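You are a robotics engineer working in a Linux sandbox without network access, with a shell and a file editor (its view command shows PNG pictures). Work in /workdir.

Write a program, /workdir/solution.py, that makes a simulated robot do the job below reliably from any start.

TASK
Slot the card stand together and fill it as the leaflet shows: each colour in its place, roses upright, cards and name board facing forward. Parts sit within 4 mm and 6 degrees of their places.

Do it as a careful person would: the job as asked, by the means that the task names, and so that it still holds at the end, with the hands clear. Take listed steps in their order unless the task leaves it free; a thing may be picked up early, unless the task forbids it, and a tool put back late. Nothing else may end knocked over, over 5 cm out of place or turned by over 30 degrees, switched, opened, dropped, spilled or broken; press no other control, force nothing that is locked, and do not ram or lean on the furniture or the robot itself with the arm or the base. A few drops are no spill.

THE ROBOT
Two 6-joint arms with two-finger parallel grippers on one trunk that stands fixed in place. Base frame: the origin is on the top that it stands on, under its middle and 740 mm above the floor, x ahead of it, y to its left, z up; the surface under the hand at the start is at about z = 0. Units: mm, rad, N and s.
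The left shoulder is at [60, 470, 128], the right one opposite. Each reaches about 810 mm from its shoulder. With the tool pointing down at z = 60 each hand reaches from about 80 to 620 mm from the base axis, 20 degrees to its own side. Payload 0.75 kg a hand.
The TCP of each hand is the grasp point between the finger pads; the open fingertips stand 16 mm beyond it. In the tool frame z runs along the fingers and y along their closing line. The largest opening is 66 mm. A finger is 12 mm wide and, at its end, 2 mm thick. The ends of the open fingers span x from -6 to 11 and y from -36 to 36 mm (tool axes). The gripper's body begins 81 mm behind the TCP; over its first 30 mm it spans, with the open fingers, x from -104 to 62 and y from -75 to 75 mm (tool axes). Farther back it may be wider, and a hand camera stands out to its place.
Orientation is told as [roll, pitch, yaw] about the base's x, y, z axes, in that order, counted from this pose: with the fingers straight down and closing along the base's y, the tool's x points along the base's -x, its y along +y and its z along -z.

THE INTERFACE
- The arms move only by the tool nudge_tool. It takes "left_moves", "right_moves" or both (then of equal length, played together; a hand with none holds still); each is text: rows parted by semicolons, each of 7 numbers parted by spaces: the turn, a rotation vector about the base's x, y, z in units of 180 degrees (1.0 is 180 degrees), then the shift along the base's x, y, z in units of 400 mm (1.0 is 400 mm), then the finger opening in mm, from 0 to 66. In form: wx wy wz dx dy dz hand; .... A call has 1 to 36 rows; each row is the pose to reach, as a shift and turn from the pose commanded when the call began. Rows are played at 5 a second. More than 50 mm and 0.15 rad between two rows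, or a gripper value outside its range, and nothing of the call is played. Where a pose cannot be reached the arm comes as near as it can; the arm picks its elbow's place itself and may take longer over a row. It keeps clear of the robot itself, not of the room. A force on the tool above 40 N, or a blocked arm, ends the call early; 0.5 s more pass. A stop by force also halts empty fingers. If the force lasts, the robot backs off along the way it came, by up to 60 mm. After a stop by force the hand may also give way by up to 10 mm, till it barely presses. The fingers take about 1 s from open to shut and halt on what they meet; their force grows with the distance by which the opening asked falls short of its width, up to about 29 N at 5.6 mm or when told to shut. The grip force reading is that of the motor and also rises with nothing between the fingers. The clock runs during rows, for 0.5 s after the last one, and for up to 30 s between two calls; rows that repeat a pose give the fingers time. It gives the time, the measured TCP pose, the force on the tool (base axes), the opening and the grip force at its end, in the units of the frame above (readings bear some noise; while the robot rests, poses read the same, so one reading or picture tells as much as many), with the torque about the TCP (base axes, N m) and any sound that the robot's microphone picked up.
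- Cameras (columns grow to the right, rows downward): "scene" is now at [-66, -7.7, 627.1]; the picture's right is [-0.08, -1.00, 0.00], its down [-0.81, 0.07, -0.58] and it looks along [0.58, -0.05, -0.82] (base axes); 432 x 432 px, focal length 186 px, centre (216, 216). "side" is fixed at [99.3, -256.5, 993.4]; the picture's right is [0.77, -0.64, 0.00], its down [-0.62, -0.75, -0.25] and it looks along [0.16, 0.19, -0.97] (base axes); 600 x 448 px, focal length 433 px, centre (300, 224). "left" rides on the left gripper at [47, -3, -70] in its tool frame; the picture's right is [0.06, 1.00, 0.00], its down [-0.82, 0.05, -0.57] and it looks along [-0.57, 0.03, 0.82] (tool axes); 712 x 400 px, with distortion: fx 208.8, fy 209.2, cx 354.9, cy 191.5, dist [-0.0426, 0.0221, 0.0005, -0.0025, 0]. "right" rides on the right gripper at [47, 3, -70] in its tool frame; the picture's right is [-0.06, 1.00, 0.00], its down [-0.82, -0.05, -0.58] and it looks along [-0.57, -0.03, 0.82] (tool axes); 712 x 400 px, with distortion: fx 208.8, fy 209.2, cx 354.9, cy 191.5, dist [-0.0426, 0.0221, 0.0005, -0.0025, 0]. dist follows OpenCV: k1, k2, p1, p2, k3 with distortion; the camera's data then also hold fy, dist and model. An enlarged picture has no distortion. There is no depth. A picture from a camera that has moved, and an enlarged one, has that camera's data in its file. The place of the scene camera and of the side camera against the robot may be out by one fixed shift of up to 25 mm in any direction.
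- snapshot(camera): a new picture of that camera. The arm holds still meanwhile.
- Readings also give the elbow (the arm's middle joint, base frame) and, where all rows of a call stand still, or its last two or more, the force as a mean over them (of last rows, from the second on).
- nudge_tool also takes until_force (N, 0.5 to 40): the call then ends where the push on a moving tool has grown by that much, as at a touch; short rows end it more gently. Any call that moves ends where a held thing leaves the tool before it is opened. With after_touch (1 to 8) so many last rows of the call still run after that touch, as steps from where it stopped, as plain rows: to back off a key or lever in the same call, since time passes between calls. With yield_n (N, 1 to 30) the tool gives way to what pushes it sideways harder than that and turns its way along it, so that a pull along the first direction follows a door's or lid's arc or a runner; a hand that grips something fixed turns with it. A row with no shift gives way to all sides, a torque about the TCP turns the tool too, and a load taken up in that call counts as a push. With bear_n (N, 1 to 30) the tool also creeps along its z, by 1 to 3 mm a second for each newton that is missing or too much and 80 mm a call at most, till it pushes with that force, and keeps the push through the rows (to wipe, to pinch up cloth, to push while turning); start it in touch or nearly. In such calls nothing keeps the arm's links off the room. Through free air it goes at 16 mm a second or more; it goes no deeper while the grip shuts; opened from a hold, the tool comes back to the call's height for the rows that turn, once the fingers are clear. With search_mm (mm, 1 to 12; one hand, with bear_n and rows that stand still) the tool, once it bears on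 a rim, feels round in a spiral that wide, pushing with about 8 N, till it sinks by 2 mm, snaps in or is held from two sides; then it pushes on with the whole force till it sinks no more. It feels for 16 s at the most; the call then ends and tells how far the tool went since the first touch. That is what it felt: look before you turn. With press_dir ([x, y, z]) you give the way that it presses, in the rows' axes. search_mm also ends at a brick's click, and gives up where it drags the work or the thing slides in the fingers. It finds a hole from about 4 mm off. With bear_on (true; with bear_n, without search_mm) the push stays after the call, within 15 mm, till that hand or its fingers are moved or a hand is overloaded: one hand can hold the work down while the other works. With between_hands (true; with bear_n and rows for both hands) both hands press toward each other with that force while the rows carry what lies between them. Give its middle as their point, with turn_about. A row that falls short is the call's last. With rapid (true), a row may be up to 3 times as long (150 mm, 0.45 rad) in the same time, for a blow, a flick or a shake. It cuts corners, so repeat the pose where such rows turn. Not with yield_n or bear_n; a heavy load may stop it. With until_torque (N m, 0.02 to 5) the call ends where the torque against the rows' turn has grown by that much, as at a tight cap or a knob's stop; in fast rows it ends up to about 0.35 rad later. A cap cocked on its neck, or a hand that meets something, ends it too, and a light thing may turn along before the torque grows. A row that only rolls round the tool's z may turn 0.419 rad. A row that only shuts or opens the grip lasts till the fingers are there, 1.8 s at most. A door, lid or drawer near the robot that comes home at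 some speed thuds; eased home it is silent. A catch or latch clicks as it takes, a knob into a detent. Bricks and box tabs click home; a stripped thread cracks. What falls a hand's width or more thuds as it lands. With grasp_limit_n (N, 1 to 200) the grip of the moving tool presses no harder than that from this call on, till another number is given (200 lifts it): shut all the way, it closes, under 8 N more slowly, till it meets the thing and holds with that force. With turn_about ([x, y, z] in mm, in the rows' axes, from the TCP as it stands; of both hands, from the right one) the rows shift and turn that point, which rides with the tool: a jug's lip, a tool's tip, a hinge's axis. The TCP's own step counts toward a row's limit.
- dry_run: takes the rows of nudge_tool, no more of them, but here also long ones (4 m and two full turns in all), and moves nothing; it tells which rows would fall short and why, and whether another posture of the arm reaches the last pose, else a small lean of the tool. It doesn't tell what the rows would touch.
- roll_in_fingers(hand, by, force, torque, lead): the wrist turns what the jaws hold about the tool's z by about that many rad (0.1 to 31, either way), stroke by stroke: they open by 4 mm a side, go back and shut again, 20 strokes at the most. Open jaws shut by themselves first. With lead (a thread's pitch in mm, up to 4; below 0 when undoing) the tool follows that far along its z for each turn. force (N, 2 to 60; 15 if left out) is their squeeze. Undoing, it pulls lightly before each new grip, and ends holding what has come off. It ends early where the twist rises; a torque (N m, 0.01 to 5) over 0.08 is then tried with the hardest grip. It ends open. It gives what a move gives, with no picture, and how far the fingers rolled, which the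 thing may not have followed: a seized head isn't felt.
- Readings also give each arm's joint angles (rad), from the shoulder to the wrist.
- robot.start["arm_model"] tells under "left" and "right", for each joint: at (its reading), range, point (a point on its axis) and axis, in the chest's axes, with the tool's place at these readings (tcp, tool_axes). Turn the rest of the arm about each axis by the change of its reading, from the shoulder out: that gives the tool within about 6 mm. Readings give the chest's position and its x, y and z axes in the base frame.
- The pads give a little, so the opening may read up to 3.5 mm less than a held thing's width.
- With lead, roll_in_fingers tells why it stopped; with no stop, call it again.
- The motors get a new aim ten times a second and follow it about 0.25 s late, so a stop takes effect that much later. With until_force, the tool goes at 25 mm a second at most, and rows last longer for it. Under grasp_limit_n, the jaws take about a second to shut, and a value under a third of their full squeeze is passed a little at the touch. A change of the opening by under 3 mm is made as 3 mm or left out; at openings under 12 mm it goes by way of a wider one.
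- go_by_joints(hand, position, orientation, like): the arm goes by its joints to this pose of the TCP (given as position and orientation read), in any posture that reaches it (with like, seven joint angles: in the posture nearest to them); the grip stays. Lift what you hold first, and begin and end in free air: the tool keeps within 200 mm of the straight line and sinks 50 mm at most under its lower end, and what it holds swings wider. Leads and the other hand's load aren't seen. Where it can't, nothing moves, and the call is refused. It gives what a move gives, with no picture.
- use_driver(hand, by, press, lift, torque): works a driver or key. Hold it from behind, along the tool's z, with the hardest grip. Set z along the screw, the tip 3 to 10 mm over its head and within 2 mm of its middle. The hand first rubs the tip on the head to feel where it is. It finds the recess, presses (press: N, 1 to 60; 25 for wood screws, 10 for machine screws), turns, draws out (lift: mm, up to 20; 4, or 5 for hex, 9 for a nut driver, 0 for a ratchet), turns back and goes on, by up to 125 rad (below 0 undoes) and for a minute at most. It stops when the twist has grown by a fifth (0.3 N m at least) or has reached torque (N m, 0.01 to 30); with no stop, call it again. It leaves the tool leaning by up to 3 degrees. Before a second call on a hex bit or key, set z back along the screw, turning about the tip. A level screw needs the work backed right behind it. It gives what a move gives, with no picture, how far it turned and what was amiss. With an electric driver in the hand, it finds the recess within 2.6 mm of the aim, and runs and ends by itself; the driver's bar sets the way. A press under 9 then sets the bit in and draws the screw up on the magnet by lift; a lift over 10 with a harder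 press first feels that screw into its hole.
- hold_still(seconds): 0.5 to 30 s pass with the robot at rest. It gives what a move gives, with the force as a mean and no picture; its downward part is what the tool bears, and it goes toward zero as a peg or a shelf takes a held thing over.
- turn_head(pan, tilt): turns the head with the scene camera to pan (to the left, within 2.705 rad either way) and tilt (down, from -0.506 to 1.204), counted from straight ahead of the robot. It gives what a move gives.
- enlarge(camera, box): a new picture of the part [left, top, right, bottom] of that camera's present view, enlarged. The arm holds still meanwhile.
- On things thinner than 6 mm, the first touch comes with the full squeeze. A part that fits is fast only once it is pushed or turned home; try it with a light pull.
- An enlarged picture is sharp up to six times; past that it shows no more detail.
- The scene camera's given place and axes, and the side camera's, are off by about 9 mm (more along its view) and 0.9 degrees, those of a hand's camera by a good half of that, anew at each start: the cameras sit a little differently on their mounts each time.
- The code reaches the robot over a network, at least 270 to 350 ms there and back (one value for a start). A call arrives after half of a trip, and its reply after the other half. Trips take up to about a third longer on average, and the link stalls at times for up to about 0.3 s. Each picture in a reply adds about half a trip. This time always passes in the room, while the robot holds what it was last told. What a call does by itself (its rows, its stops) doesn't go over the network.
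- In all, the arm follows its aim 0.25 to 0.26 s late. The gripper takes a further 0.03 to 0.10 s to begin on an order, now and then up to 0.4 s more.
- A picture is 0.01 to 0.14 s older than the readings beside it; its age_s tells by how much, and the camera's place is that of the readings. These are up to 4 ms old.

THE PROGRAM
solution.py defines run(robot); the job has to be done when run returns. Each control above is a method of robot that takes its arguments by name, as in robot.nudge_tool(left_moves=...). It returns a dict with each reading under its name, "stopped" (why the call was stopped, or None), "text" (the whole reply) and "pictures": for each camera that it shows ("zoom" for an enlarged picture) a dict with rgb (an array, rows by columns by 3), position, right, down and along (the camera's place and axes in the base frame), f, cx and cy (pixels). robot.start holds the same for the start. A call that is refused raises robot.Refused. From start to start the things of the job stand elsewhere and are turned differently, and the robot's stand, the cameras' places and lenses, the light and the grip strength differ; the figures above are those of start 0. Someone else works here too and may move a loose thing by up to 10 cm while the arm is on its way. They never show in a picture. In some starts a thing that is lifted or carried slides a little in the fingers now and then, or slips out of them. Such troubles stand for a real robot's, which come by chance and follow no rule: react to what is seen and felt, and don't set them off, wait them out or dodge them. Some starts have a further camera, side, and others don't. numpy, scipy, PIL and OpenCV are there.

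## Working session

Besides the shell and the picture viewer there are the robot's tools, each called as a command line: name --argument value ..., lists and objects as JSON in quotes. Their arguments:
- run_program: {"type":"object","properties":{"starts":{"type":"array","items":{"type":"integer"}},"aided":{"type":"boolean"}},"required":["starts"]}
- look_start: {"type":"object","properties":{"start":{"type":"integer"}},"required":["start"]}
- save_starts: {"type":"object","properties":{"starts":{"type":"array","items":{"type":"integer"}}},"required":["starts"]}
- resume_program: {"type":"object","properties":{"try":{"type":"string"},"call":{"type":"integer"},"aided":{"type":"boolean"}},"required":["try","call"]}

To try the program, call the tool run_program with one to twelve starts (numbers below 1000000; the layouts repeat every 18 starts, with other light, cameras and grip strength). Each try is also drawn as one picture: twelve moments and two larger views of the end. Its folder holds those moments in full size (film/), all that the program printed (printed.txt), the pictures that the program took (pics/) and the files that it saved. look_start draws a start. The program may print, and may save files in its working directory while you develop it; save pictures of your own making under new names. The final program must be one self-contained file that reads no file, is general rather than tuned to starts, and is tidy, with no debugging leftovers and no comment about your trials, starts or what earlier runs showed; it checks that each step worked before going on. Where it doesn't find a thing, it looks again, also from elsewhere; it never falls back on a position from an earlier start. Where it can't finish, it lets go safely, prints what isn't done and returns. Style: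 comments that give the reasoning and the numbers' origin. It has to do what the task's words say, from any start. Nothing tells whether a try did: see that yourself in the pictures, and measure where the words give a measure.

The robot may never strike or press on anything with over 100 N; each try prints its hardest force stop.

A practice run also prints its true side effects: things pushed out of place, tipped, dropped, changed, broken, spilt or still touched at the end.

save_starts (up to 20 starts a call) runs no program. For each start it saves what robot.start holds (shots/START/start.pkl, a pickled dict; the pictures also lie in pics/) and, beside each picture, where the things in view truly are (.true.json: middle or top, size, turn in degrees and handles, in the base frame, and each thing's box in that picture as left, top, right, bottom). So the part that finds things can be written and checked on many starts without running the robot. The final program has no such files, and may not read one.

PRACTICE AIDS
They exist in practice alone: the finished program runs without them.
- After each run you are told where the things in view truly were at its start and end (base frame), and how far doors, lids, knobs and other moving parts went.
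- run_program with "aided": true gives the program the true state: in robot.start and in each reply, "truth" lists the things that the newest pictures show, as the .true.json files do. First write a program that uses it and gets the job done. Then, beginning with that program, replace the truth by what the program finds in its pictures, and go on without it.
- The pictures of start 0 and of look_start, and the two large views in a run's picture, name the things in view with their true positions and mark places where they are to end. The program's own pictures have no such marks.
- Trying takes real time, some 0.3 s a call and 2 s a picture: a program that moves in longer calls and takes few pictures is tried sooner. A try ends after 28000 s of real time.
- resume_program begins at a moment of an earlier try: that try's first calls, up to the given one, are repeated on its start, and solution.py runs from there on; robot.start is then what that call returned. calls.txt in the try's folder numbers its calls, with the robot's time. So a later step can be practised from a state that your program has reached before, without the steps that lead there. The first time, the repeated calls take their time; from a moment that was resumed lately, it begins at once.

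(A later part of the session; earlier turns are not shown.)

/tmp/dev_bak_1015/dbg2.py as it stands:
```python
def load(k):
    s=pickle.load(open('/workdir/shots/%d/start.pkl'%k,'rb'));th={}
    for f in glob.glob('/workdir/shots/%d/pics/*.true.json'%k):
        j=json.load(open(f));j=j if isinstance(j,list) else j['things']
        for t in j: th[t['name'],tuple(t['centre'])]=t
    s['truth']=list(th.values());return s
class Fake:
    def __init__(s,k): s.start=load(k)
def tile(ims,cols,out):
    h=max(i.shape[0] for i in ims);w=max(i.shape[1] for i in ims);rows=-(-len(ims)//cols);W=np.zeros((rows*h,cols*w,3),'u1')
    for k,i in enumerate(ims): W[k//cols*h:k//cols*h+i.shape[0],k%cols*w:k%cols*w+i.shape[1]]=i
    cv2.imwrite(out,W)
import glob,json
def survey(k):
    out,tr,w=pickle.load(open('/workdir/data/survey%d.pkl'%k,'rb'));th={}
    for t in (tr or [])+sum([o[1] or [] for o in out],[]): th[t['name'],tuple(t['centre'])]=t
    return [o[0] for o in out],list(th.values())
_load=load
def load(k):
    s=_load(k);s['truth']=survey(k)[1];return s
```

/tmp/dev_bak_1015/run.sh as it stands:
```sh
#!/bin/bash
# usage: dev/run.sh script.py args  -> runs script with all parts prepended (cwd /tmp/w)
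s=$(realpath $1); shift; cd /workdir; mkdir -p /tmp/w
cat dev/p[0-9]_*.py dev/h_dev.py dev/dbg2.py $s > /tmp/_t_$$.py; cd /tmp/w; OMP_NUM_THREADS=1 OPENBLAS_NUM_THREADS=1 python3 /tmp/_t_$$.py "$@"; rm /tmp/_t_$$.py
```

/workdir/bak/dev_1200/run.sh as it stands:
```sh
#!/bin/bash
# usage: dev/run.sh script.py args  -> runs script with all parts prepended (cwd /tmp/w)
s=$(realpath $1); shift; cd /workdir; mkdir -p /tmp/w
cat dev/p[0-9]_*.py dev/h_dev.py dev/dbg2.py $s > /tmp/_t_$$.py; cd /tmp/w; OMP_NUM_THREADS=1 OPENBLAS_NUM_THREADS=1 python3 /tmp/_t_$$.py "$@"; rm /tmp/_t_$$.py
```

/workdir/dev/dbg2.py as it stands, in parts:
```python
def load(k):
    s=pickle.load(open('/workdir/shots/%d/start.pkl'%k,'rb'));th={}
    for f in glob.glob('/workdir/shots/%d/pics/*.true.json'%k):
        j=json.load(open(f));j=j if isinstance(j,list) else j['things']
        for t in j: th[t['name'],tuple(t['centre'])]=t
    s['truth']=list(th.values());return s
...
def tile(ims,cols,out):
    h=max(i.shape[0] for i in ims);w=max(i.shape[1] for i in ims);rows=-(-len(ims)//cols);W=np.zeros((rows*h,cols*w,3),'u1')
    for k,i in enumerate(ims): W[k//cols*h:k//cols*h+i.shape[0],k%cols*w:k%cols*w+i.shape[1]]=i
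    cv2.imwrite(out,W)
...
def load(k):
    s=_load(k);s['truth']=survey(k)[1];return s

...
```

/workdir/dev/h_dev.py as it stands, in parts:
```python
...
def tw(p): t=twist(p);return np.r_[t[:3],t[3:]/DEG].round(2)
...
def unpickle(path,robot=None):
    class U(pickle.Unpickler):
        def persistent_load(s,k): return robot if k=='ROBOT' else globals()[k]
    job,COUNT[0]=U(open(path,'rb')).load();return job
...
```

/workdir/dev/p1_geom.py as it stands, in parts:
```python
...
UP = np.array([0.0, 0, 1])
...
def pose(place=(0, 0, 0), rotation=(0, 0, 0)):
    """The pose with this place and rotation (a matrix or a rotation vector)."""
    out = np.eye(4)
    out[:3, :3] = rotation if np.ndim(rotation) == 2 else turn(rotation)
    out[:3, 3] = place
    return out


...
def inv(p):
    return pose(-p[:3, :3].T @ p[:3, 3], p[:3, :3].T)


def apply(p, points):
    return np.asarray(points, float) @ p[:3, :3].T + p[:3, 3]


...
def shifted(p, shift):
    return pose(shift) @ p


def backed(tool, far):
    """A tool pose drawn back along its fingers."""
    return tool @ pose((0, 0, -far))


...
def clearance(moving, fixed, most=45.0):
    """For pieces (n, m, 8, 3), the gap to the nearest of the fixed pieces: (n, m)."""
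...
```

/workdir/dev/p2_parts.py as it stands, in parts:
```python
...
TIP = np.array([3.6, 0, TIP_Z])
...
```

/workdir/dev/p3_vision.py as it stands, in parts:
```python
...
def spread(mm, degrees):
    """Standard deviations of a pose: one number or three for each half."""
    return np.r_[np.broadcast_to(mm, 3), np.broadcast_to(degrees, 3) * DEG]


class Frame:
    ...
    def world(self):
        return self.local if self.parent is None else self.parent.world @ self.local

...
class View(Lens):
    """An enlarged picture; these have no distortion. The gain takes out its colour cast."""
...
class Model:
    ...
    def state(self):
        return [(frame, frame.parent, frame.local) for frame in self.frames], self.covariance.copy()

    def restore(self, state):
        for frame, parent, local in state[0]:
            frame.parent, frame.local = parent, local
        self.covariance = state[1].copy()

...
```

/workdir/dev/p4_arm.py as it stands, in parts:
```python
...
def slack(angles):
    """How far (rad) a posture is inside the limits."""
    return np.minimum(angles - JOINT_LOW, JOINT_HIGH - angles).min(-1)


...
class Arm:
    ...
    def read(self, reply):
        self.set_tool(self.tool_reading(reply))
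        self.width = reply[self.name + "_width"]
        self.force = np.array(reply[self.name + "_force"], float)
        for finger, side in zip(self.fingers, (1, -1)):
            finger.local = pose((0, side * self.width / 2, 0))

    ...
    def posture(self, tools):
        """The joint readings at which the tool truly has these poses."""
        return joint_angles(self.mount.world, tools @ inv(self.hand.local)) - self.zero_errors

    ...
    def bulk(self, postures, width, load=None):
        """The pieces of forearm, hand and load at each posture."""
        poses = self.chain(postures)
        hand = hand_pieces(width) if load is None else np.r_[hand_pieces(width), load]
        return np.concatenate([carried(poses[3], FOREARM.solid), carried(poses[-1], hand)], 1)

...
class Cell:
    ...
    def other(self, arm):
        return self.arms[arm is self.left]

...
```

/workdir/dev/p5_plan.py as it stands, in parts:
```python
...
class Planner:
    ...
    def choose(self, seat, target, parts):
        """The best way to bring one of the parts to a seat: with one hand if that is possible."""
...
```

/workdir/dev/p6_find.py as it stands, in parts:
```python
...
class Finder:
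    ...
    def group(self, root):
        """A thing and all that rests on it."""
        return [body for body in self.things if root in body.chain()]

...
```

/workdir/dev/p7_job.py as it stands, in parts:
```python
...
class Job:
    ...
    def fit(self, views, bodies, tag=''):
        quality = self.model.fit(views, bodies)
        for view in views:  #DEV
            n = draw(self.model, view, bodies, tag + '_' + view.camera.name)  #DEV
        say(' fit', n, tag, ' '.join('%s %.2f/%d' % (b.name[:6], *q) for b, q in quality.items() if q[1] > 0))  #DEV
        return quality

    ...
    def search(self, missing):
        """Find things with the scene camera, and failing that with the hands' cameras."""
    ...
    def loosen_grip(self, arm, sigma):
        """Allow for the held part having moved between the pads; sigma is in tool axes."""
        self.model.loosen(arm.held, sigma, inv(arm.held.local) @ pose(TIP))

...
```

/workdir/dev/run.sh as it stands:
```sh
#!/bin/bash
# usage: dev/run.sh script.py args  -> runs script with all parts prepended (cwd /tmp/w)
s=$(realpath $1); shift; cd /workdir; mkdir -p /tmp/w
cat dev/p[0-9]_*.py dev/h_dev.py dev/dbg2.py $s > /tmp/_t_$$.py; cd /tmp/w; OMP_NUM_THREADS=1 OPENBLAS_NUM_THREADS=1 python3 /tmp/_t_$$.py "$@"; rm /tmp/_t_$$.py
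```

View /tmp/v.png

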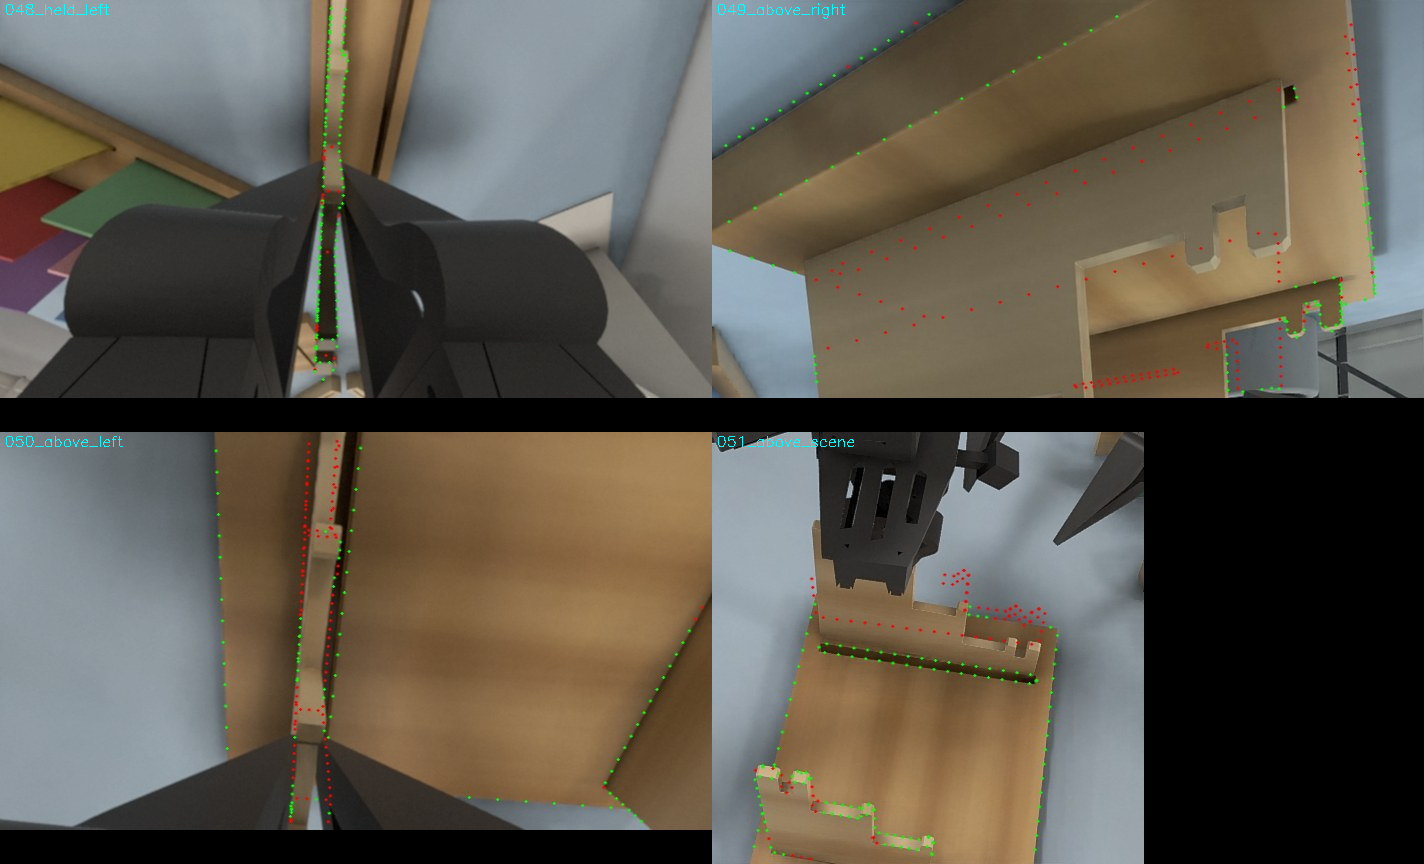

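```bash
cd /workdir/runs; cat > /tmp/sl.py <<'E'
import re,sys,numpy as np
np.set_printoptions(suppress=True,linewidth=200,precision=1)
for d in sys.argv[1:]:
    for sec in open(d+'/log.txt').read().split('=====')[1:]:
        ls=sec.split('\n');prev=''
        for l in ls:
            m=re.search(r'in hand \[([^\]]*)\]',l)
            if m:
                v=np.array(m.group(1).split(),float)
                if ('above' in prev or 'held' in prev) and (np.linalg.norm(v[[0,2]])>3 or abs(v[4])>2.5 or 'loose' in prev): print(d,ls[0][:32],prev[:50],v)
            if l.startswith(' fit'): prev=l
E
python3 /tmp/sl.py 017_* 018_*; F='creep|dip across|  try |   print|^left_|^right_(tor|joint|elb|ori|grip)|chest|head pan|joints allow'; awk '/===== green/{p=1} p' 018_start19/log.txt | grep -Ev "$F" | cut -c1-250 | head -30
```

```text
017_start0  left panel l 1.1 20/62/-30 28.7  fit 28 above loose panel 0.67/220 base 0.90/72 [-1.4  0.   3.1 -0.1  0.2 -0.2]
017_start0  right panel l 5.2 20/62/-30s 33  fit 65 above loose panel 0.70/147 base 0.96/61 pa [ 0.   0.1 -0.9 -0.4  0.7 -0.2]
017_start14  left panel l 0.6 20/62/-10 33.6  fit 28 above loose panel 0.68/180 base 0.96/53 [ 0.5 -0.  -0.2 -0.4  0.1 -0.2]
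017_start3  left panel l 0.6 20/62/-10 28.8  fit 22 held panel 0.76/59 [ 2.5 -0.  -3.   0.6 -0.1 -0. ]
017_start3  left panel l 0.6 20/62/-10 28.8  fit 28 above loose panel 0.61/147 base 0.97/64 [ 0.8  0.1 -0.4 -0.5  0.  -0.1]
017_start3  right panel l 0.9 20/62/-20 33.  fit 65 above loose panel 0.67/86 base 0.89/37 pan [ 0.6 -0.1  0.8 -0.1 -2.2  0.2]
017_start3  front ledge r 0.0 0/21/0 40.335  fit 112 above loose ledge 0.77/57 base 0.82/37 pa [ 0.5  0.  -1.1  0.2 -0.1  0. ]
017_start4  left panel l 0.6 20/62/-10 28.8  fit 28 above loose panel 0.55/138 base 0.89/48 [ 0.   0.1 -0.2 -0.4 -0.1 -0. ]
017_start4  right panel l 2.5 -5/40/-30 32.  fit 53 above loose panel 0.56/97 base 0.83/53 pan [-0.  -0.1 -0.5  0.  -0.   0.1]
017_start4  front ledge r 0.0 0/21/0 39.107  fit 97 above ledge 0.89/78 base 0.86/48 panel 0.8 [ 0.7 -0.1  4.7 -0.8 -0.  -0.1]
017_start5  left panel l 1.1 20/62/-30 28.6  fit 28 above loose panel 0.60/137 base 0.97/40 [ 0.3 -0.  -0.1 -0.1  0.1 -0.1]
018_start19  left panel l 1.5 20/62/-40 25.4  fit 28 above loose panel 0.65/161 base 0.90/62 [-0.5  0.   0.5 -0.1 -0.1  0. ]
018_start19  right panel l 0.8 20/62/-20 28.  fit 47 held panel 0.84/75 [-1.9  0.   2.5  0.2 -0.5 -0.3]
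018_start19  right panel l 0.8 20/62/-20 28.  fit 53 above loose panel 0.67/170 base 0.88/50 pa [ 0.3  0.  -0.3 -0.1  0.3  0.1]
018_start19  purple card r 1.1 17/77/40 48.7  fit 171 held loose purple 0.67/16 [ 0.8  0.  -0.9  0.1  0.1  0. ]
018_start19  green card r 0.7 17/77/30 57.88  fit 220 held loose green 0.73/17 [ 1.2  0.  -1.   0.2 -0.2  0. ]
018_start19  green card r 0.1 16/73/30 73.83  fit 241 above loose green 0.79/21 base 0.90/20 pa [-0.1  0.  -0.5 -0.  -0.2 -0. ]
018_start19  green card r 0.0 16/78/30 90.40  fit 259 above loose green 0.79/24 base 0.92/19 pa [-0.4  0.  -1.2  0.2 -0.2 -0.1]
018_start20  left panel l 1.1 20/62/-30 26.9  fit 28 above loose panel 0.58/146 base 0.94/63 [-0.1  0.1  0.1 -0.1  0.5 -0.1]
018_start20  right panel l 0.8 20/62/-20 30.  fit 72 held loose panel 0.64/47 [-1.5  0.1 -2.1 -0.2 -0.2  0.1]
018_start20  right panel l 0.8 20/62/-20 30.  fit 78 above loose panel 0.72/130 base 0.87/60 pa [ 0.1  0.   0.1  0.  -0.1 -0.2]
018_start20  back ledge r 1.9 0/21/0 45.7256  fit 178 above loose ledge 0.76/67 base 0.94/10 pa [ 0.5  0.  -0.8 -0.1  0.1  0.2]
018_start20  purple card r 1.1 17/77/40 52.4  fit 214 held loose purple 0.70/16 [ 0.2 -0.  -1.1  0.1 -0.  -0. ]
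018_start20  green card r 3.5 34/81/40 81.00  fit 291 held loose green 0.73/15 [-1.3 -0.  -2.1 -0.2  0.1  0.1]
018_start20  pink card r 0.8 17/77/20 85.209  fit 310 held loose pink 0.83/15 [-3.3 -0.   4.5 -0.3 -2.3  0.1]
018_start24  left panel l 0.6 20/62/-10 24.9  fit 23 held loose panel 0.64/82 [-0.1  0.1  0.3  0.6 -0.3 -0.2]
018_start24  left panel l 0.6 20/62/-10 24.9  fit 29 above loose panel 0.60/192 base 0.91/46 [-0.1  0.   0.3 -0.5 -0.1  0.1]
018_start24  right panel l 0.5 20/62/0 27.56  fit 54 above loose panel 0.20/120 base 0.72/55 pa [-0.1 -0.1 -0.1 -0.1  1.3  0.1]
018_start24  right panel l 0.1 19/60/-1 42.8  fit 60 above loose panel 0.24/139 base 0.74/56 pa [ 0.4 -0.2 -1.4  0.1  0.5 -0.4]
018_start26  left panel l 0.8 20/62/-20 27.7  fit 28 above loose panel 0.76/109 base 0.94/47 [ 0.4  0.   0.5  0.  -1.3 -0.1]
018_start26  back rail r 0.0 0/26/0 33.13790  fit 76 held loose back r 0.75/7 [ 0.4 -0.5 -2.8 -0.9  0.2 -0.5]
018_start26  blue card l 1.9 17/77/20 59.701  fit 224 above loose blue 0.76/27 base 0.92/9 pane [ 0.8  0.   2.  -0.2  5.2 -0.1]
018_start26  green card r 1.1 34/77/10 64.47  fit 238 held loose green 0.72/16 [-0.8 -0.1 -3.6 -0.  -0.2  0.1]
018_start26  pink card l 0.6 0/77/0 69.33069  fit 261 held loose pink 0.63/13 [-0.3  0.  -0.8  0.1 -0.  -0.1]
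018_start26  pink card l 0.6 0/77/0 69.33069  fit 267 above loose pink 0.68/32 base 0.96/12 pan [-0.3 -0.   0.2 -0.1  0.3  0. ]
018_start26  yellow card l 0.0 0/77/0 75.498  fit 292 above loose yellow 0.82/24 base 0.78/14 p [ 0.1 -0.2  0.2  0.5  0.2 -0.1]
018_start27  left panel l 0.7 20/62/-10 21.4  fit 23 held loose panel 0.77/68 [-0.4 -0.  -1.4  0.7  0.3 -0.1]
018_start27  left panel l 0.7 20/62/-10 21.4  fit 29 above loose panel 0.62/168 base 0.95/62 [ 0.2  0.1 -0.2 -0.3  0.1 -0. ]
018_start27  right panel l 0.6 20/62/-10 24.  fit 49 held loose panel 0.77/67 [ 0.  -0.  -1.   0.7  0.1 -0.2]
018_start27  right panel l 0.6 20/62/-10 24.  fit 55 above loose panel 0.51/138 base 0.91/53 pa [ 0.3  0.1  0.2 -0.5 -0.3  0.1]
018_start27  green card l 0.6 17/77/0 65.437  fit 236 above green 0.88/10 base 0.87/22 panel 0. [ 0.4 -0.1  0.4  0.2 -2.8 -0. ]
018_start28  left panel l 1.5 20/62/-40 25.1  fit 28 above loose panel 0.63/130 base 0.67/29 [-0.1  0.1  0.7  0.3  0.7 -0.1]
018_start28  right panel l 0.6 20/62/-10 29.  fit 72 held loose panel 0.79/61 [-0.1 -0.1 -0.6 -0.1  0.  -0.3]
018_start28  right panel l 0.6 20/62/-10 29.  fit 78 above loose panel 0.63/158 base 0.85/54 pa [-0.1  0.1  0.7  0.2 -0.4  0.1]
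018_start28  back rail r 0.0 0/26/0 32.71013  fit 98 held loose back r 0.68/7 [-1.4 -0.1 -1.9 -0.1 -0.3  0.1]
018_start28  back rail r 0.0 0/26/0 32.71013  fit 101 above back r 0.96/62 base 0.84/32 panel 0 [ 0.7  0.1  4.3 -0.3  0.2 -0.1]
018_start28  name board r 1.2 0/24/0 62.1024  fit 198 above name b 0.97/51 base 0.82/34 panel 0 [ 0.7  0.1  4.4 -0.4  0.   0. ]
018_start28  yellow card l 0.3 17/77/0 84.49  fit 303 above loose yellow 0.76/29 base 0.88/27 p [-0.1  0.1  0.9  0.   0.  -0.1]
018_start29  left panel l 0.8 20/62/-20 28.0  fit 23 held loose panel 0.64/51 [ 2.3 -0.5 -3.3  0.3  2.4 -0.6]
018_start29  left panel l 0.8 20/62/-20 28.0  fit 29 above loose panel 0.51/129 base 0.89/56 [-1.   0.2  1.9 -0.1 -2.5  0.3]
018_start29  right panel l 0.5 20/62/0 30.54  fit 49 held loose panel 0.72/60 [ 0.1 -0.  -2.5  0.2  0.8  0.1]
018_start29  right panel l 0.5 20/62/0 30.54  fit 55 above loose panel 0.60/116 base 0.81/50 pa [ 0.6 -0.2  1.3  0.5 -0.8  0.1]
018_start29  red card l 2.2 34/77/-40 67.195  fit 209 held loose red 0.73/12 [-1.2  0.1 -0.3  0.1 -0.1  0. ]
018_start29  green card l 0.0 0/77/0 92.5760  fit 264 held loose green 0.79/15 [ 0.3 -0.   6.9  0.2 -0.3  0.3]
018_start29  yellow card l 0.2 0/77/0 103.23  fit 309 held loose yellow 0.81/15 [-0.2  0.1 -0.5  0.3 -0.2  0.1]
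018_start33  left panel l 1.2 20/62/-30 23.3  fit 28 above loose panel 0.63/201 base 0.89/61 [ 0.6  0.1 -0.6 -0.5  0.3 -0.1]
018_start33  right panel l 0.6 20/62/-10 26.  fit 59 held panel 0.80/83 [ 0.3  0.1  3.8  0.2 -0.4  0.1]
018_start33  right panel l 0.6 20/62/-10 26.  fit 65 above loose panel 0.58/168 base 0.93/53 pa [ 0.3 -0.  -0.4 -0.2  0.1 -0.1]
===== green card r 0.7 17/77/30 57.883280039
 fit 217 pre card b 0.98/80 *green 0.96/25 pink 0.99/21 yellow 0.89/14
 moved [ 0.21  1.39 -0.2  -0.04  0.    0.24]
 fit 218 at card b 0.89/22 *green 0.62/15 pink 1.00/8 yellow 1.00/3
 grasp miss [ 0.11 -0.68  0.53  0.15  0.06  0.14]
 width 2.0
 fit 219 held green 0.73/17
 fit 220 held loose green 0.73/17
 in hand [ 1.18  0.03 -1.04  0.16 -0.2   0.02] 2.0
 watch 9 [0.74 0.81]
 fit 223 above green 0.86/23 base 0.93/20 panel 0.83/11 panel 0.70/95 blue 1.00/2 red 0.66/14 purple 1.00/1 name b 1.00/29 back r 0.77/8 ledge 0.76/61 ledge 0.83/55 ledge 0.72/34
  misses [ 1.93 -2.65 47.06  1.92 -1.84 47.53] tilt [-0.15 -0.3   0.52] in hand [-0.08 -0.02  0.62 -0.19  0.15 -0.11] base [ 368.11  -83.48 -177.86] F [ 2.1  4.2 -0.1] 2.0
 fit 226 near green 0.76/29 base 0.91/20 panel 0.92/12 panel 0.75/79 blue 0.62/4 red 0.58/12 purple 1.00/1 name b 1.00/28 back r 0.87/9 ledge 0.76/61 ledge 0.82/58 ledge 0.76/35
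 fit 229 near loose green 0.89/21 base 0.91/20 panel 0.92/12 panel 0.75/80 blue 0.62/4 red 0.58/12 purple 1.00/1 name b 0.99/28 back r 0.82/9 ledge 0.77/61 ledge 0.82/57 ledge 0.76/35
  misses [ 0.12  0.13 36.4   0.12 -0.2  36.75] tilt [-0.05 -0.23 -0.21] in hand [-2.63 -0.1  -3.61 -0.2   0.17  0.08] base [ 368.19  -83.49 -177.87] F [0.3 1.8 1.9] 2.0
  start [-0.27  0.18 22.15 -0.27  0.28 22.33]
 fit 232 gate18 green 0.51/24 base 0.89/20 panel 0.33/4 panel 0.65/82 blue 0.90/2 red 0.92/4 name b 0.99/27 back r 0.91/11 ledge 0.79/53 ledge 0.78/51 ledge 0.79/29
 fit 235 gate18 loose green 0.54/22 base 0.89/20 panel 0.33/4 panel 0.65/82 blue 0.90/2 red 0.92/4 name b 0.99/27 back r 0.91/11 ledge 0.79/53 ledge 0.78/51 ledge 0.79/29
  misses [ 0.06  0.15 14.16  0.06 -0.   14.11] tilt [-0.14  0.03 -0.1 ] in hand [-2.4  -0.09 -3.05 -0.24  0.09  0.07] base [ 368.26  -83.51 -177.88] F [ 0.1 -0.4  2.9] 2.0
SETBACK Failed('the green card and the stand are not seen where they should be')
CHECKPOINT 464 green card t 875.9 wall 1221
===== green card r 0.1 16/73/30 73.832442167
 watch 9 [0.76 0.86]
 fit 238 above green 0.79/21 base 0.90/20 panel 1.00/11 panel 0.73/89 blue 0.88/4 red 0.60/13 purple 1.00/2 name b 1.00/28 back r 0.88/10 ledge 0.80/61 ledge 0.84/62 ledge 0.74/36
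 fit 241 above loose green 0.79/21 base 0.90/20 panel 1.00/11 panel 0.73/89 blue 0.88/4 red 0.54/13 purple 1.00/2 name b 1.00/28 back r 0.88/10 ledge 0.80/61 ledge 0.84/62 ledge 0.74/36
  misses [ 1.93  0.19 38.87  1.92  1.3  38.43] tilt [0.6  0.29 0.71] in hand [-0.1   0.   -0.45 -0.03 -0.19 -0.  ] base [ 368.25  -83.46 -177.88] F [-0.2  0.2  1.4] 2.0
 fit 244 near green 0.69/25 base 0.89/20 panel 0.91/10 panel 0.73/84 blue 0.91/2 red 0.87/4 purple 0.56/1 name b 1.00/28 back r 0.86/10 ledge 0.82/59 ledge 0.73/54 ledge 0.67/39
 fit 247 near loose green 0.68/25 base 0.89/20 panel 0.91/10 panel 0.73/84 blue 0.91/2 red 0.87/4 purple 0.56/1 name b 1.00/28 back r 0.86/10 ledge 0.82/59 ledge 0.73/54 ledge 0.67/39
  misses [ 1.21  0.71 29.81  1.21  0.2  29.79] tilt [ 0.15  0.01 -0.32] in hand [-0.27  0.01 -0.47 -0.01 -0.19  0.02] base [ 368.28  -83.5  -177.88] F [0.2 0.6 2.4] 2.0
  start [-0.02 -0.19 20.76 -0.02 -0.23 20.82]
```

```bash
cd /workdir; ls runs/018_start24/pics | sed -n '60,200p' | grep png | tr '\n' ' '; ls runs/018_start24/state; cat runs/018_start24/pics/090*.json; python3 - <<'E'
import re,glob,numpy as np
for d in sorted(glob.glob('/workdir/runs/01[78]_*')):
    for sec in open(d+'/log.txt').read().split('=====')[1:]:
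        last=None;prev=''
        for l in sec.split('\n'):
            m=re.search(r'misses.*in hand \[([^\]]*)\]',l)
            if m:
                v=np.array(m.group(1).split(),float)
                if last is not None and v[2]-last[2]>3: print(d[-11:],sec[:14],prev[:30],last[[0,2,4]],v[[0,2,4]])
                last=v
            if l.startswith(' fit'): prev=l
E
```

```text
053_zoom.png 059_zoom.png 062_zoom.png 069_zoom.png 070_zoom.png 071_zoom.png 075_zoom.png 076_zoom.png 077_zoom.png 081_zoom.png 082_zoom.png 083_zoom.png 088_zoom.png 089_zoom.png 090_zoom.png 094_zoom.png 095_zoom.png 098_zoom.png 102_zoom.png 113_zoom.png 114_zoom.png 115_zoom.png 122_zoom.png 123_zoom.png 124_zoom.png 125_zoom.png 126_zoom.png 127_zoom.png 135_zoom.png 136_zoom.png 137_zoom.png 038_left_panel.pkl
072_right_panel.pkl
092_right_panel.pkl
110_right_panel.pkl
{"position": [-71.7, -0.6, 621.3], "right": [-0.0069, -1.0, 0.0], "down": [-0.8511, 0.0059, -0.5249], "along": [0.5249, -0.0036, -0.8511], "f": 1079.2, "cx": 180.0, "cy": 18.0, "age_s": 0.033}/017_start0  left panel l   fit 52 gate13 loose panel 0.7 [-1.58  3.18 -0.64] [-3.92  7.75 -0.59]
/017_start4  red card l 0.  fit 201 gate18 loose red 0.84 [-0.61 -0.85  3.56] [0.12 2.25 3.5 ]
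018_start19  green card r   fit 253 gate18 loose green 0. [-0.27 -0.47 -0.19] [ 2.61  4.58 -0.07]
018_start26  name board r   fit 170 near name b 0.94/58 b [ 0.41 -0.37 -0.3 ] [ 0.53  3.92 -0.21]
018_start27  back ledge r   fit 140 gate15 ledge 0.83/80  [ 0.04 -0.4   0.08] [-0.    2.79  0.08]
018_start29  middle ledge   fit 139 gate15 ledge 0.85/79  [-0.29  0.14 -0.26] [-0.73  3.33 -0.72]
018_start33  left panel l   fit 52 gate13 loose panel 0.6 [-1.17  1.36 -3.41] [-3.68  5.61 -4.25]
```

```bash
cd /workdir; cat >> dev/dbg2.py <<'E'
def pic(run,n):
    j=json.load(open('/workdir/runs/%s/pics/%03d_zoom.json'%(run,n)));j['rgb']=cv2.imread('/workdir/runs/%s/pics/%03d_zoom.png'%(run,n))[...,::-1].copy();return j
def cp(run,n): return unpickle(glob.glob('/workdir/runs/%s/state/%03d_*'%(run,n))[0])
def view_of(j,p):
    c=min(j.cell.lenses,key=lambda c:np.linalg.norm(c.world[:3,3]-p['position']));return View(p,c,j.cell.gains[c])
E
cat > /tmp/a.py <<'E'
R='018_start24'
for c,ns in ((92,(113,114,115)),(110,(135,136,137))):
    j=cp(R,c);vs=[view_of(j,pic(R,n)) for n in ns];arm=j.cell.left;part=arm.held;st=j.model.state();l0=part.local
    for dz in (0,8,16,24,32):
        j.model.restore(st);part.local=inv(arm.hand.world)@shifted(part.world,-UP*dz);j.loosen_grip(arm,spread((5,.1,5),(.5,6,.3)));t=time.process_time()
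        q=j.model.fit(vs,[part,j.base,j.seats[0].part]);print(dz,q[part],tw(pose(-TIP)@part.local@inv(l0)@pose(TIP)),'feet',apply(inv(j.base.world)@part.world,part.kind.feet).ravel(),'tip',apply(inv(part.local),TIP),'%.1fs'%(time.process_time()-t))
E
dev/run.sh /tmp/a.py
```

```text
0 (np.float64(0.18522770761576732), np.float64(130.65)) [ 0.13 -0.1  -0.06 -0.11  0.09  0.22] feet [ 79.24 -67.56  49.97  78.36  72.4   46.65] tip [-0.1  18.78 59.66] 0.2s
8 (np.float64(0.2492136067518091), np.float64(138.51666666666668)) [ 1.89  0.39 11.31  0.15 -1.59  0.64] feet [ 78.83 -67.37  35.98  78.75  72.63  36.76] tip [ 0.25 20.56 71.04] 0.2s
16 (np.float64(0.24925588982124539), np.float64(141.58809523809524)) [ 1.05  0.6  11.66 -0.23 -1.43  0.64] feet [ 78.21 -66.77  35.89  78.16  73.22  36.31] tip [ 0.38 19.69 71.39] 0.2s
24 (np.float64(0.40057188608029276), np.float64(156.125)) [ 2.74  0.87 29.18 -0.47 -0.11  0.95] feet [ 77.62 -69.82  20.5   78.49  70.15  17.75] tip [ 0.21 20.69 88.98] 0.2s
32 (np.float64(0.4248815987062493), np.float64(154.58928571428572)) [ 2.67  1.02 29.3  -0.35 -0.05  0.98] feet [ 77.54 -69.83  20.48  78.5   70.14  17.59] tip [ 0.42 20.6  89.09] 0.2s
0 (np.float64(0.22164502164502164), np.float64(115.5)) [ 0.36 -0.01 -1.23 -0.15 -0.69 -0.15] feet [ 79.07 -67.15  50.03  76.39  72.82  50.91] tip [-0.17 19.46 57.09] 0.2s
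8 (np.float64(0.19430389817024663), np.float64(149.64285714285714)) [ 0.59  0.22 12.81  0.24 -0.62 -0.19] feet [ 79.73 -67.01  36.19  76.94  72.96  36.84] tip [-0.05 19.37 71.12] 0.2s
16 (np.float64(0.2273119723714505), np.float64(148.9142857142857)) [ 0.52  0.4  12.81  0.44 -0.61 -0.18] feet [ 79.73 -66.92  36.18  76.96  73.05  36.83] tip [ 0.17 19.29 71.13] 0.2s
24 (np.float64(0.5651541709823917), np.float64(163.0)) [ 2.62  0.21 30.53  0.93  0.25  1.13] feet [ 78.76 -69.44  19.68  79.36  70.55  18.38] tip [ 0.15 20.53 88.91] 0.2s
32 (np.float64(0.5389709225325664), np.float64(164.25)) [ 2.61  0.3  30.54  0.99  0.28  1.06] feet [ 78.83 -69.46  19.7   79.29  70.53  18.32] tip [ 0.28 20.5  88.93] 0.2s
```

```bash
cd /workdir/runs; for s in 20 27 29; do grep -B4 SETBACK 018_start$s/log.txt | grep -Ev 'creep|dip|^--' | cut -c1-150; done; grep -h PLACED 018_*/log.txt | sed 's/np.float64//g' | awk '{n=NF; gsub(/[(),]/,"",$(n-1)); gsub(/[(),]/,"",$n); printf "%s:%.2f/%d ", substr($2,1,3) substr($3,1,1), $(n-1), $n}' | fold -w 220; grep -A12 'SETBACK Blocked' 018_start20/log.txt | grep ===; grep -B12 'SETBACK Blocked' 018_start20/log.txt | grep -Ev 'creep|dip|^--' | cut -c1-150
```

```text
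 fit 286 done green 0.44/17 base 0.95/18 panel 0.82/12 panel 0.77/65 blue 0.94/4 red 1.00/10 name b 0.83/36 back r 1.00/5 ledge 0.93/15 ledge 0.76/49 
PLACED green card attempts 1 [ 0.1   1.34 -0.72 -0.43  0.24 -0.17] (np.float64(0.4411764705882353), np.float64(17.0))
SETBACK Failed('the green card does not sit right')
 fit 309 held pink 0.77/16
 fit 310 held loose pink 0.83/15
 in hand [-3.28 -0.02  4.55 -0.3  -2.34  0.09] 2.1
SETBACK Blocked('no free way')
 fit 213 done blue 0.61/9 base 0.95/15 panel 0.48/15 panel 0.79/74 red 0.69/6 purple 0.79/13 name b 0.95/31 back r 0.93/28 ledge 0.83/38 ledge 0.80/28
PLACED blue card attempts 1 [ 0.9   1.08  0.05  0.06  0.13 -0.07] (np.float64(0.6111111111111112), np.float64(9.0))
SETBACK Failed('the blue card does not sit right')
===== red card l 2.3 34/77/-40 56.214793004
 fit 204 pre card b 0.98/80 green 0.85/9 pink 0.86/19 blue 1.00/13 yellow 0.97/17 *red 0.61/25
SETBACK Failed('the red is not where it was')
 fit 237 done blue 0.26/27 base 0.76/13 panel 0.63/74 panel 0.56/8 red 0.98/15 purple 0.71/20 name b 0.78/29 back r 0.85/15 ledge 0.92/61 ledge 0.85/3
PLACED blue card attempts 1 [ 0.54  0.64 -2.17 -0.87 -0.7  -0.14] (np.float64(0.2552552552552553), np.float64(27.75))
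SETBACK Failed('the blue card does not sit right')
lefp:0.72/259 rigp:0.80/207 bacr:0.84/41 frol:0.87/129 midl:0.92/121 bacl:0.94/96 namb:0.98/59 purc:0.85/23 redc:0.76/26 bluc:0.98/22 grec:0.78/25 pinc:0.87/19 yelc:0.89/22 lefp:0.70/196 rigp:0.73/213 bacr:0.91/45 frol:0
.86/119 midl:0.92/115 bacl:0.93/91 namb:1.00/51 purc:0.98/26 redc:0.91/30 bluc:0.86/33 grec:0.44/17 grec:0.71/29 pinc:0.94/24 yelc:0.82/26 lefp:0.63/218 lefp:0.74/188 rigp:0.72/152 bacr:0.96/50 frol:0.86/101 midl:0.92/99
 bacl:0.95/89 namb:0.98/50 purc:0.97/31 redc:0.96/32 bluc:0.89/22 grec:0.77/25 pinc:0.76/34 yelc:0.78/26 lefp:0.64/237 rigp:0.61/240 bacr:0.92/46 frol:0.89/106 midl:0.96/105 bacl:0.93/97 namb:0.93/58 purc:0.88/28 redc:0.
87/27 bluc:0.61/9 bluc:0.89/20 grec:0.97/8 pinc:0.92/19 yelc:0.67/34 lefp:0.62/167 rigp:0.72/228 bacr:0.93/49 frol:0.88/107 midl:0.94/108 bacl:0.88/112 namb:0.95/55 purc:0.83/19 redc:0.95/25 bluc:0.89/29 grec:1.00/17 pin
c:0.91/27 yelc:0.85/33 lefp:0.66/206 rigp:0.72/163 bacr:0.90/45 frol:0.91/112 midl:0.93/107 bacl:0.95/101 namb:0.98/43 purc:0.98/28 redc:0.83/26 bluc:0.26/27 bluc:0.90/29 grec:0.94/34 pinc:0.74/33 yelc:0.85/37 lefp:0.79/
244 rigp:0.59/263 bacr:0.97/35  fit 308 at card b 0.99/40 panel  1.00/26 *pink 1.00/14 yellow 1.00/2
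 grasp miss [ 3.21 -7.44 -5.47  0.39 -0.29 -0.08]
 width 2.3
 fit 309 held pink 0.77/16
 fit 310 held loose pink 0.83/15
 in hand [-3.28 -0.02  4.55 -0.3  -2.34  0.09] 2.1
SETBACK Blocked('no free way')
```

```bash
cd /workdir; awk '/===== pink/{p=1} p' runs/018_start20/log.txt | grep -v creep | head -22 | cut -c1-190; cat > dev/tile.py <<'E'
import cv2,numpy as np,sys,glob
# usage: tile.py run:n1,n2 run:n3 ... -> /tmp/v.png (3 columns)
a=[]
for arg in sys.argv[1:]:
    d,ns=arg.split(':')
    for n in ns.split(','):
        f=glob.glob('/workdir/runs/%s/fit/%03d_*'%(d,int(n)))[0];x=cv2.imread(f);s=min(560/x.shape[1],330/x.shape[0]);x=cv2.resize(x,None,fx=s,fy=s,interpolation=cv2.INTER_AREA)
        x=cv2.copyMakeBorder(x,0,330-x.shape[0],0,560-x.shape[1],0);cv2.putText(x,f.split('/')[-1][:-4],(4,14),0,.5,(255,255,0),1);a.append(x)
while len(a)>3 and len(a)%3: a.append(a[0]*0)
cv2.imwrite('/tmp/v.png',np.vstack([np.hstack(a[i:i+3]) for i in range(0,len(a),3)]))
E
python3 dev/tile.py 018_start20:284,285,286 018_start29:235,236,237 018_start19:230,231,232
```

```text
===== pink card r 0.8 17/77/20 85.20998913
 fit 305 pre card b 0.98/83 panel  1.00/53 *pink 0.99/38 yellow 1.00/3
 moved [-0.27 -0.04  0.11 -0.32  0.01 -0.02]
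  dip across 11.14 along [22.19 20.83] joints [ 20.75  26.71  14.4  -10.52  -9.51  23.56] way [ 1  1 -1  1 -1  1] sag [  8.15  -5.64  17.48  -9.3  -23.68  10.34]
  dip across 10.36 along [12.76 11.93] joints [ 18.93  27.85 -19.76  -0.07  14.19  18.96] way [ 1  1 -1  1 -1  1] sag [ 26.82  18.41  30.43 -18.76 -32.25  31.55]
  dip across 9.41 along [7.08 6.82] joints [17.16  4.14  9.67 -1.89 -8.45 18.81] way [ 1  1 -1  1 -1  1] sag [ 43.86  43.47  12.65 -18.83 -19.48  48.61]
  dip across 7.11 along [7.36 8.06] joints [ 10.42  15.95  -9.22   4.28 -25.24  -1.52] way [ 1  1 -1  1 -1  1] sag [ 59.3   47.2   21.35 -20.53 -27.09  60.  ]
  dip across 9.36 along [7.07 6.97] joints [ 16.35   4.86   8.74   1.49 -11.19  18.43] way [ 1  1 -1  1 -1  1] sag [ 60.    60.    13.05 -16.68 -49.8   58.63]
 fit 306 at card b 1.00/45 panel  1.00/26 *pink 0.97/14 yellow 0.80/2
 grasp miss [ 1.99 -8.59 -7.07  0.2  -0.11 -0.39]
  dip across 10.35 along [7.97 7.86] joints [16.32  8.77  4.09  6.5  -7.45 20.56] way [ 1  1 -1  1 -1  1] sag [ 60.    60.    13.05 -16.68 -49.8   58.63]
  dip across 9.59 along [7.73 7.46] joints [18.31 11.72 -3.76 -2.59 -2.9  18.59] way [ 1  1 -1  1 -1  1] sag [ 60.    60.    16.73 -10.83 -56.5   60.  ]
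  dip across 10.42 along [8.3  7.98] joints [17.43 13.14 -4.36  3.01  0.67 22.32] way [ 1  1 -1  1 -1  1] sag [ 60.    60.    13.35 -13.15 -59.11  60.  ]
  dip across 11.78 along [7.66 7.37] joints [18.83  2.44 14.5   2.59 -8.69 29.11] way [ 1  1 -1  1 -1  1] sag [ 60.    60.     9.43 -10.44 -58.51  60.  ]
  dip across 8.47 along [6.97 6.81] joints [ 17.51  13.98 -10.53  -5.41  -2.74  17.73] way [ 1  1 -1  1 -1  1] sag [ 60.    60.    22.48  -8.11 -60.    60.  ]
 fit 307 at card b 0.99/40 panel  0.99/25 *pink 0.93/15 yellow 1.00/2
 grasp miss [ 3.36 -6.55 -6.99  0.49 -0.15 -0.26]
  dip across 8.84 along [6.46 6.25] joints [18.09  9.15 -3.17 -6.89 -4.83 27.38] way [ 1  1 -1  1 -1  1] sag [ 60.    60.    22.48  -8.11 -60.    60.  ]
  dip across 9.15 along [6.1  6.12] joints [ 17.19   6.35   1.92  -1.94 -11.05  21.86] way [ 1  1 -1  1 -1  1] sag [ 60.    60.    19.63 -14.31 -60.    60.  ]
  dip across 8.44 along [6.21 6.07] joints [15.24 12.35 -9.28 -0.34 -0.42 22.22] way [ 1  1 -1  1 -1  1] sag [ 60.    60.    21.35 -16.06 -60.    60.  ]
  dip across 11.13 along [6.63 6.5 ] joints [17.29  2.84 10.63  4.76 -8.54 29.14] way [ 1  1 -1  1 -1  1] sag [ 60.    60.    13.   -16.36 -60.    60.  ]
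  dip across 8.50 along [5.55 5.26] joints [ 16.35  16.17 -20.07  -4.1    8.95  19.22] way [ 1  1 -1  1 -1  1] sag [ 60.    60.    22.57 -12.08 -60.    60.  ]
```

View /tmp/v.png

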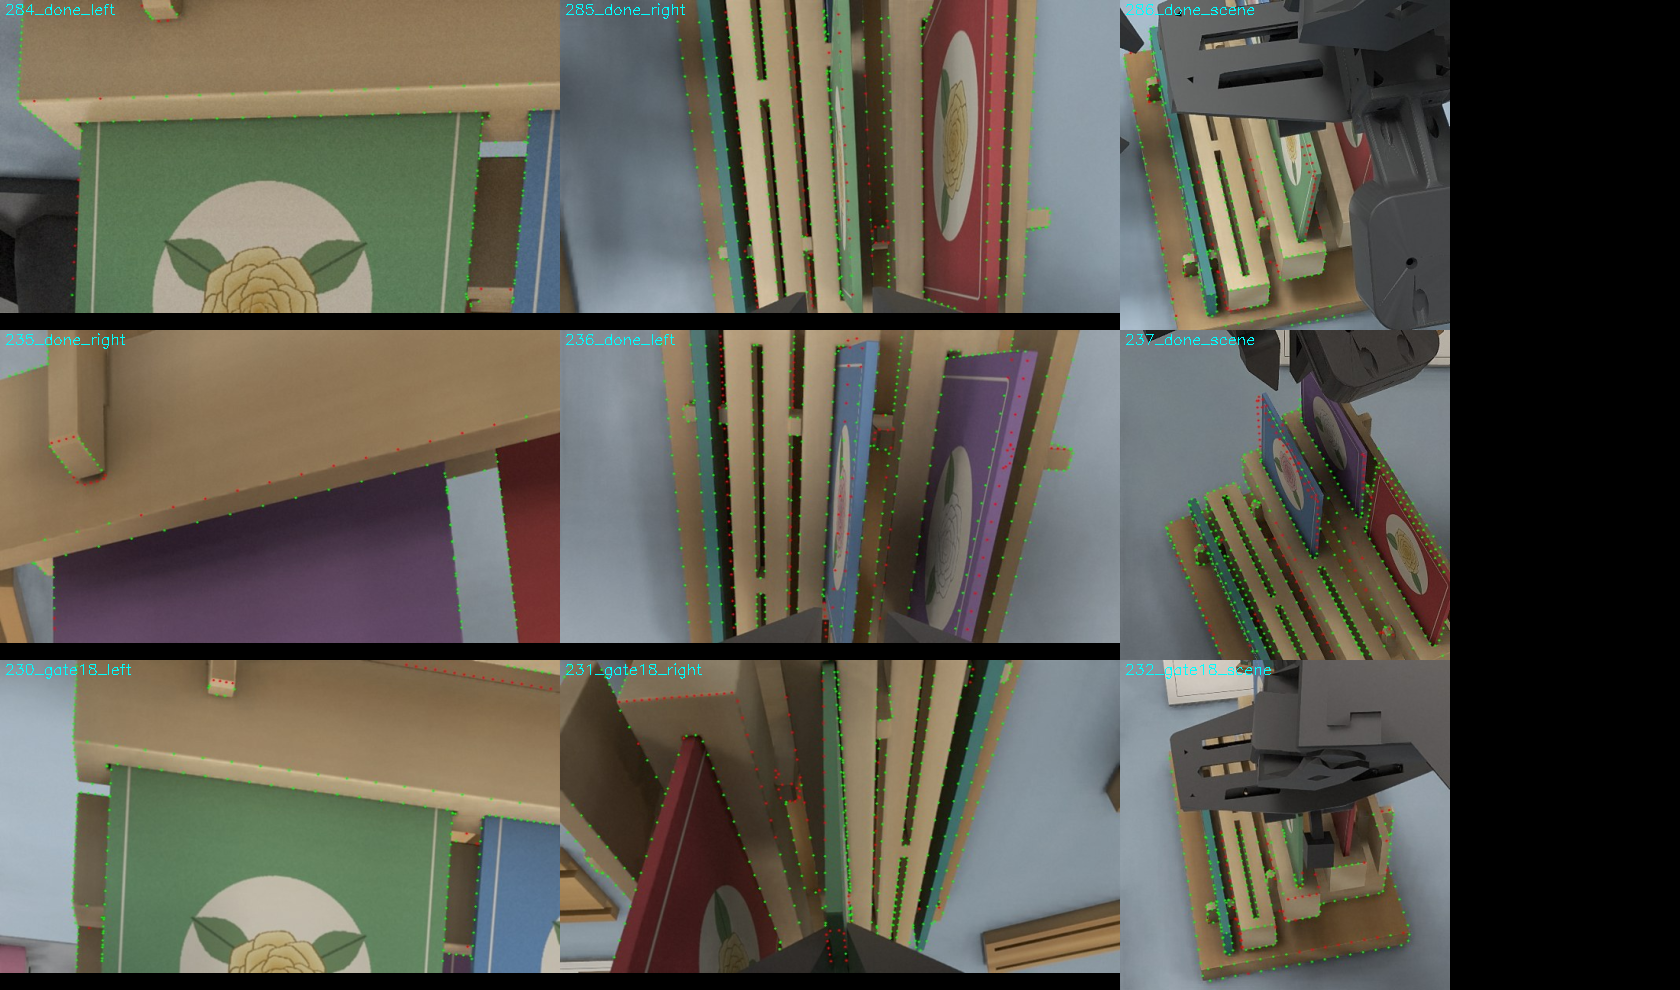

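```bash
cd /workdir; python3 - <<'E'
import re,glob,numpy as np
np.set_printoptions(suppress=True,linewidth=200,precision=1)
R={}
for d in sorted(glob.glob('/workdir/runs/018_*')):
    if d.endswith('33'): continue
    ph='g';first=True
    for l in open(d+'/log.txt'):
        if l.startswith('====='): ph='grasp';name=l[6:16]
        if l.startswith(' watch'): ph='place'
        m=re.search(r'dip across (\S+) along \[([^\]]*)\]',l)
        if m:
            if not(d.endswith('20') and 'pink' in name): R.setdefault((ph,first),[]).append((float(m.group(1)),*[f(np.array(m.group(2).split(),float)) for f in (max,min)]))
            first=False
        else: first=True
for k,v in R.items():
    v=np.array(v);print(k,len(v),'across',np.percentile(v[:,0],[50,90,99,100]),'short',np.percentile(v[:,1],[50,90,99,100]),'over',np.percentile(v[:,2],[50,10,1,0]))
E
ls runs/018_start20/state | tail -4; cat > /tmp/a.py <<'E'
import re
f=sorted(glob.glob('/workdir/runs/018_start20/state/*pink*'))[0];j=unpickle(f);seat=j.seats[11];p=j.choose(seat);a=p.arm;o=j.cell.other(a)
ob=o.bulk(o.wanted[None],66)[0]
for far in (70,22,0):
    q=a.posture(backed(p.part.world@p.grasp,far))[None];print(far,clearance(a.bulk(q,24),ob,80.).round(),slack(q),q)
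print(tw(o.hand.world),tw(p.part.world))
E
dev/run.sh /tmp/a.py
```

```text
('grasp', True) 85 across [1.4 2.3 3.  3.3] short [0.2 1.4 3.4 7.7] over [ 0.1 -1.  -1.7 -2.3]
('grasp', False) 69 across [0.9 1.7 2.2 2.5] short [-0.2  0.7  1.8  1.9] over [-0.3 -1.1 -2.  -2.9]
('place', True) 177 across [1.3 2.7 3.8 4.3] short [-0.3  1.8  3.1  4.7] over [ -0.5  -4.7  -7.9 -10.3]
('place', False) 302 across [0.9 1.7 2.6 3. ] short [0.1 1.9 4.5 5.8] over [-0.2 -1.7 -3.4 -3.9]
499_green_card.pkl
546_pink_card.pkl
572_pink_card.pkl
614_yellow_card.pkl
70 [[61. 17. 12. 11. 70. 69. 69. 13. 24. 56. 43.]] [0.45] [[ 1.18  0.69  0.78  0.26  1.36 -0.46]]
22 [[ 57.  35.  20.  14.  80.  77.  71. -24.  24.  32.  15.]] [0.42] [[ 1.2   0.75  0.82  0.26  1.26 -0.46]]
0 [[ 40.  57.  39.  18.  80.  80.  75. -24.  25.  31.  12.]] [0.38] [[ 1.21  0.79  0.82  0.26  1.23 -0.46]]
[151.05  57.74 184.17  64.48 107.83 -35.07] [230.58 138.49   5.01  -2.59   2.36 -84.73]
```

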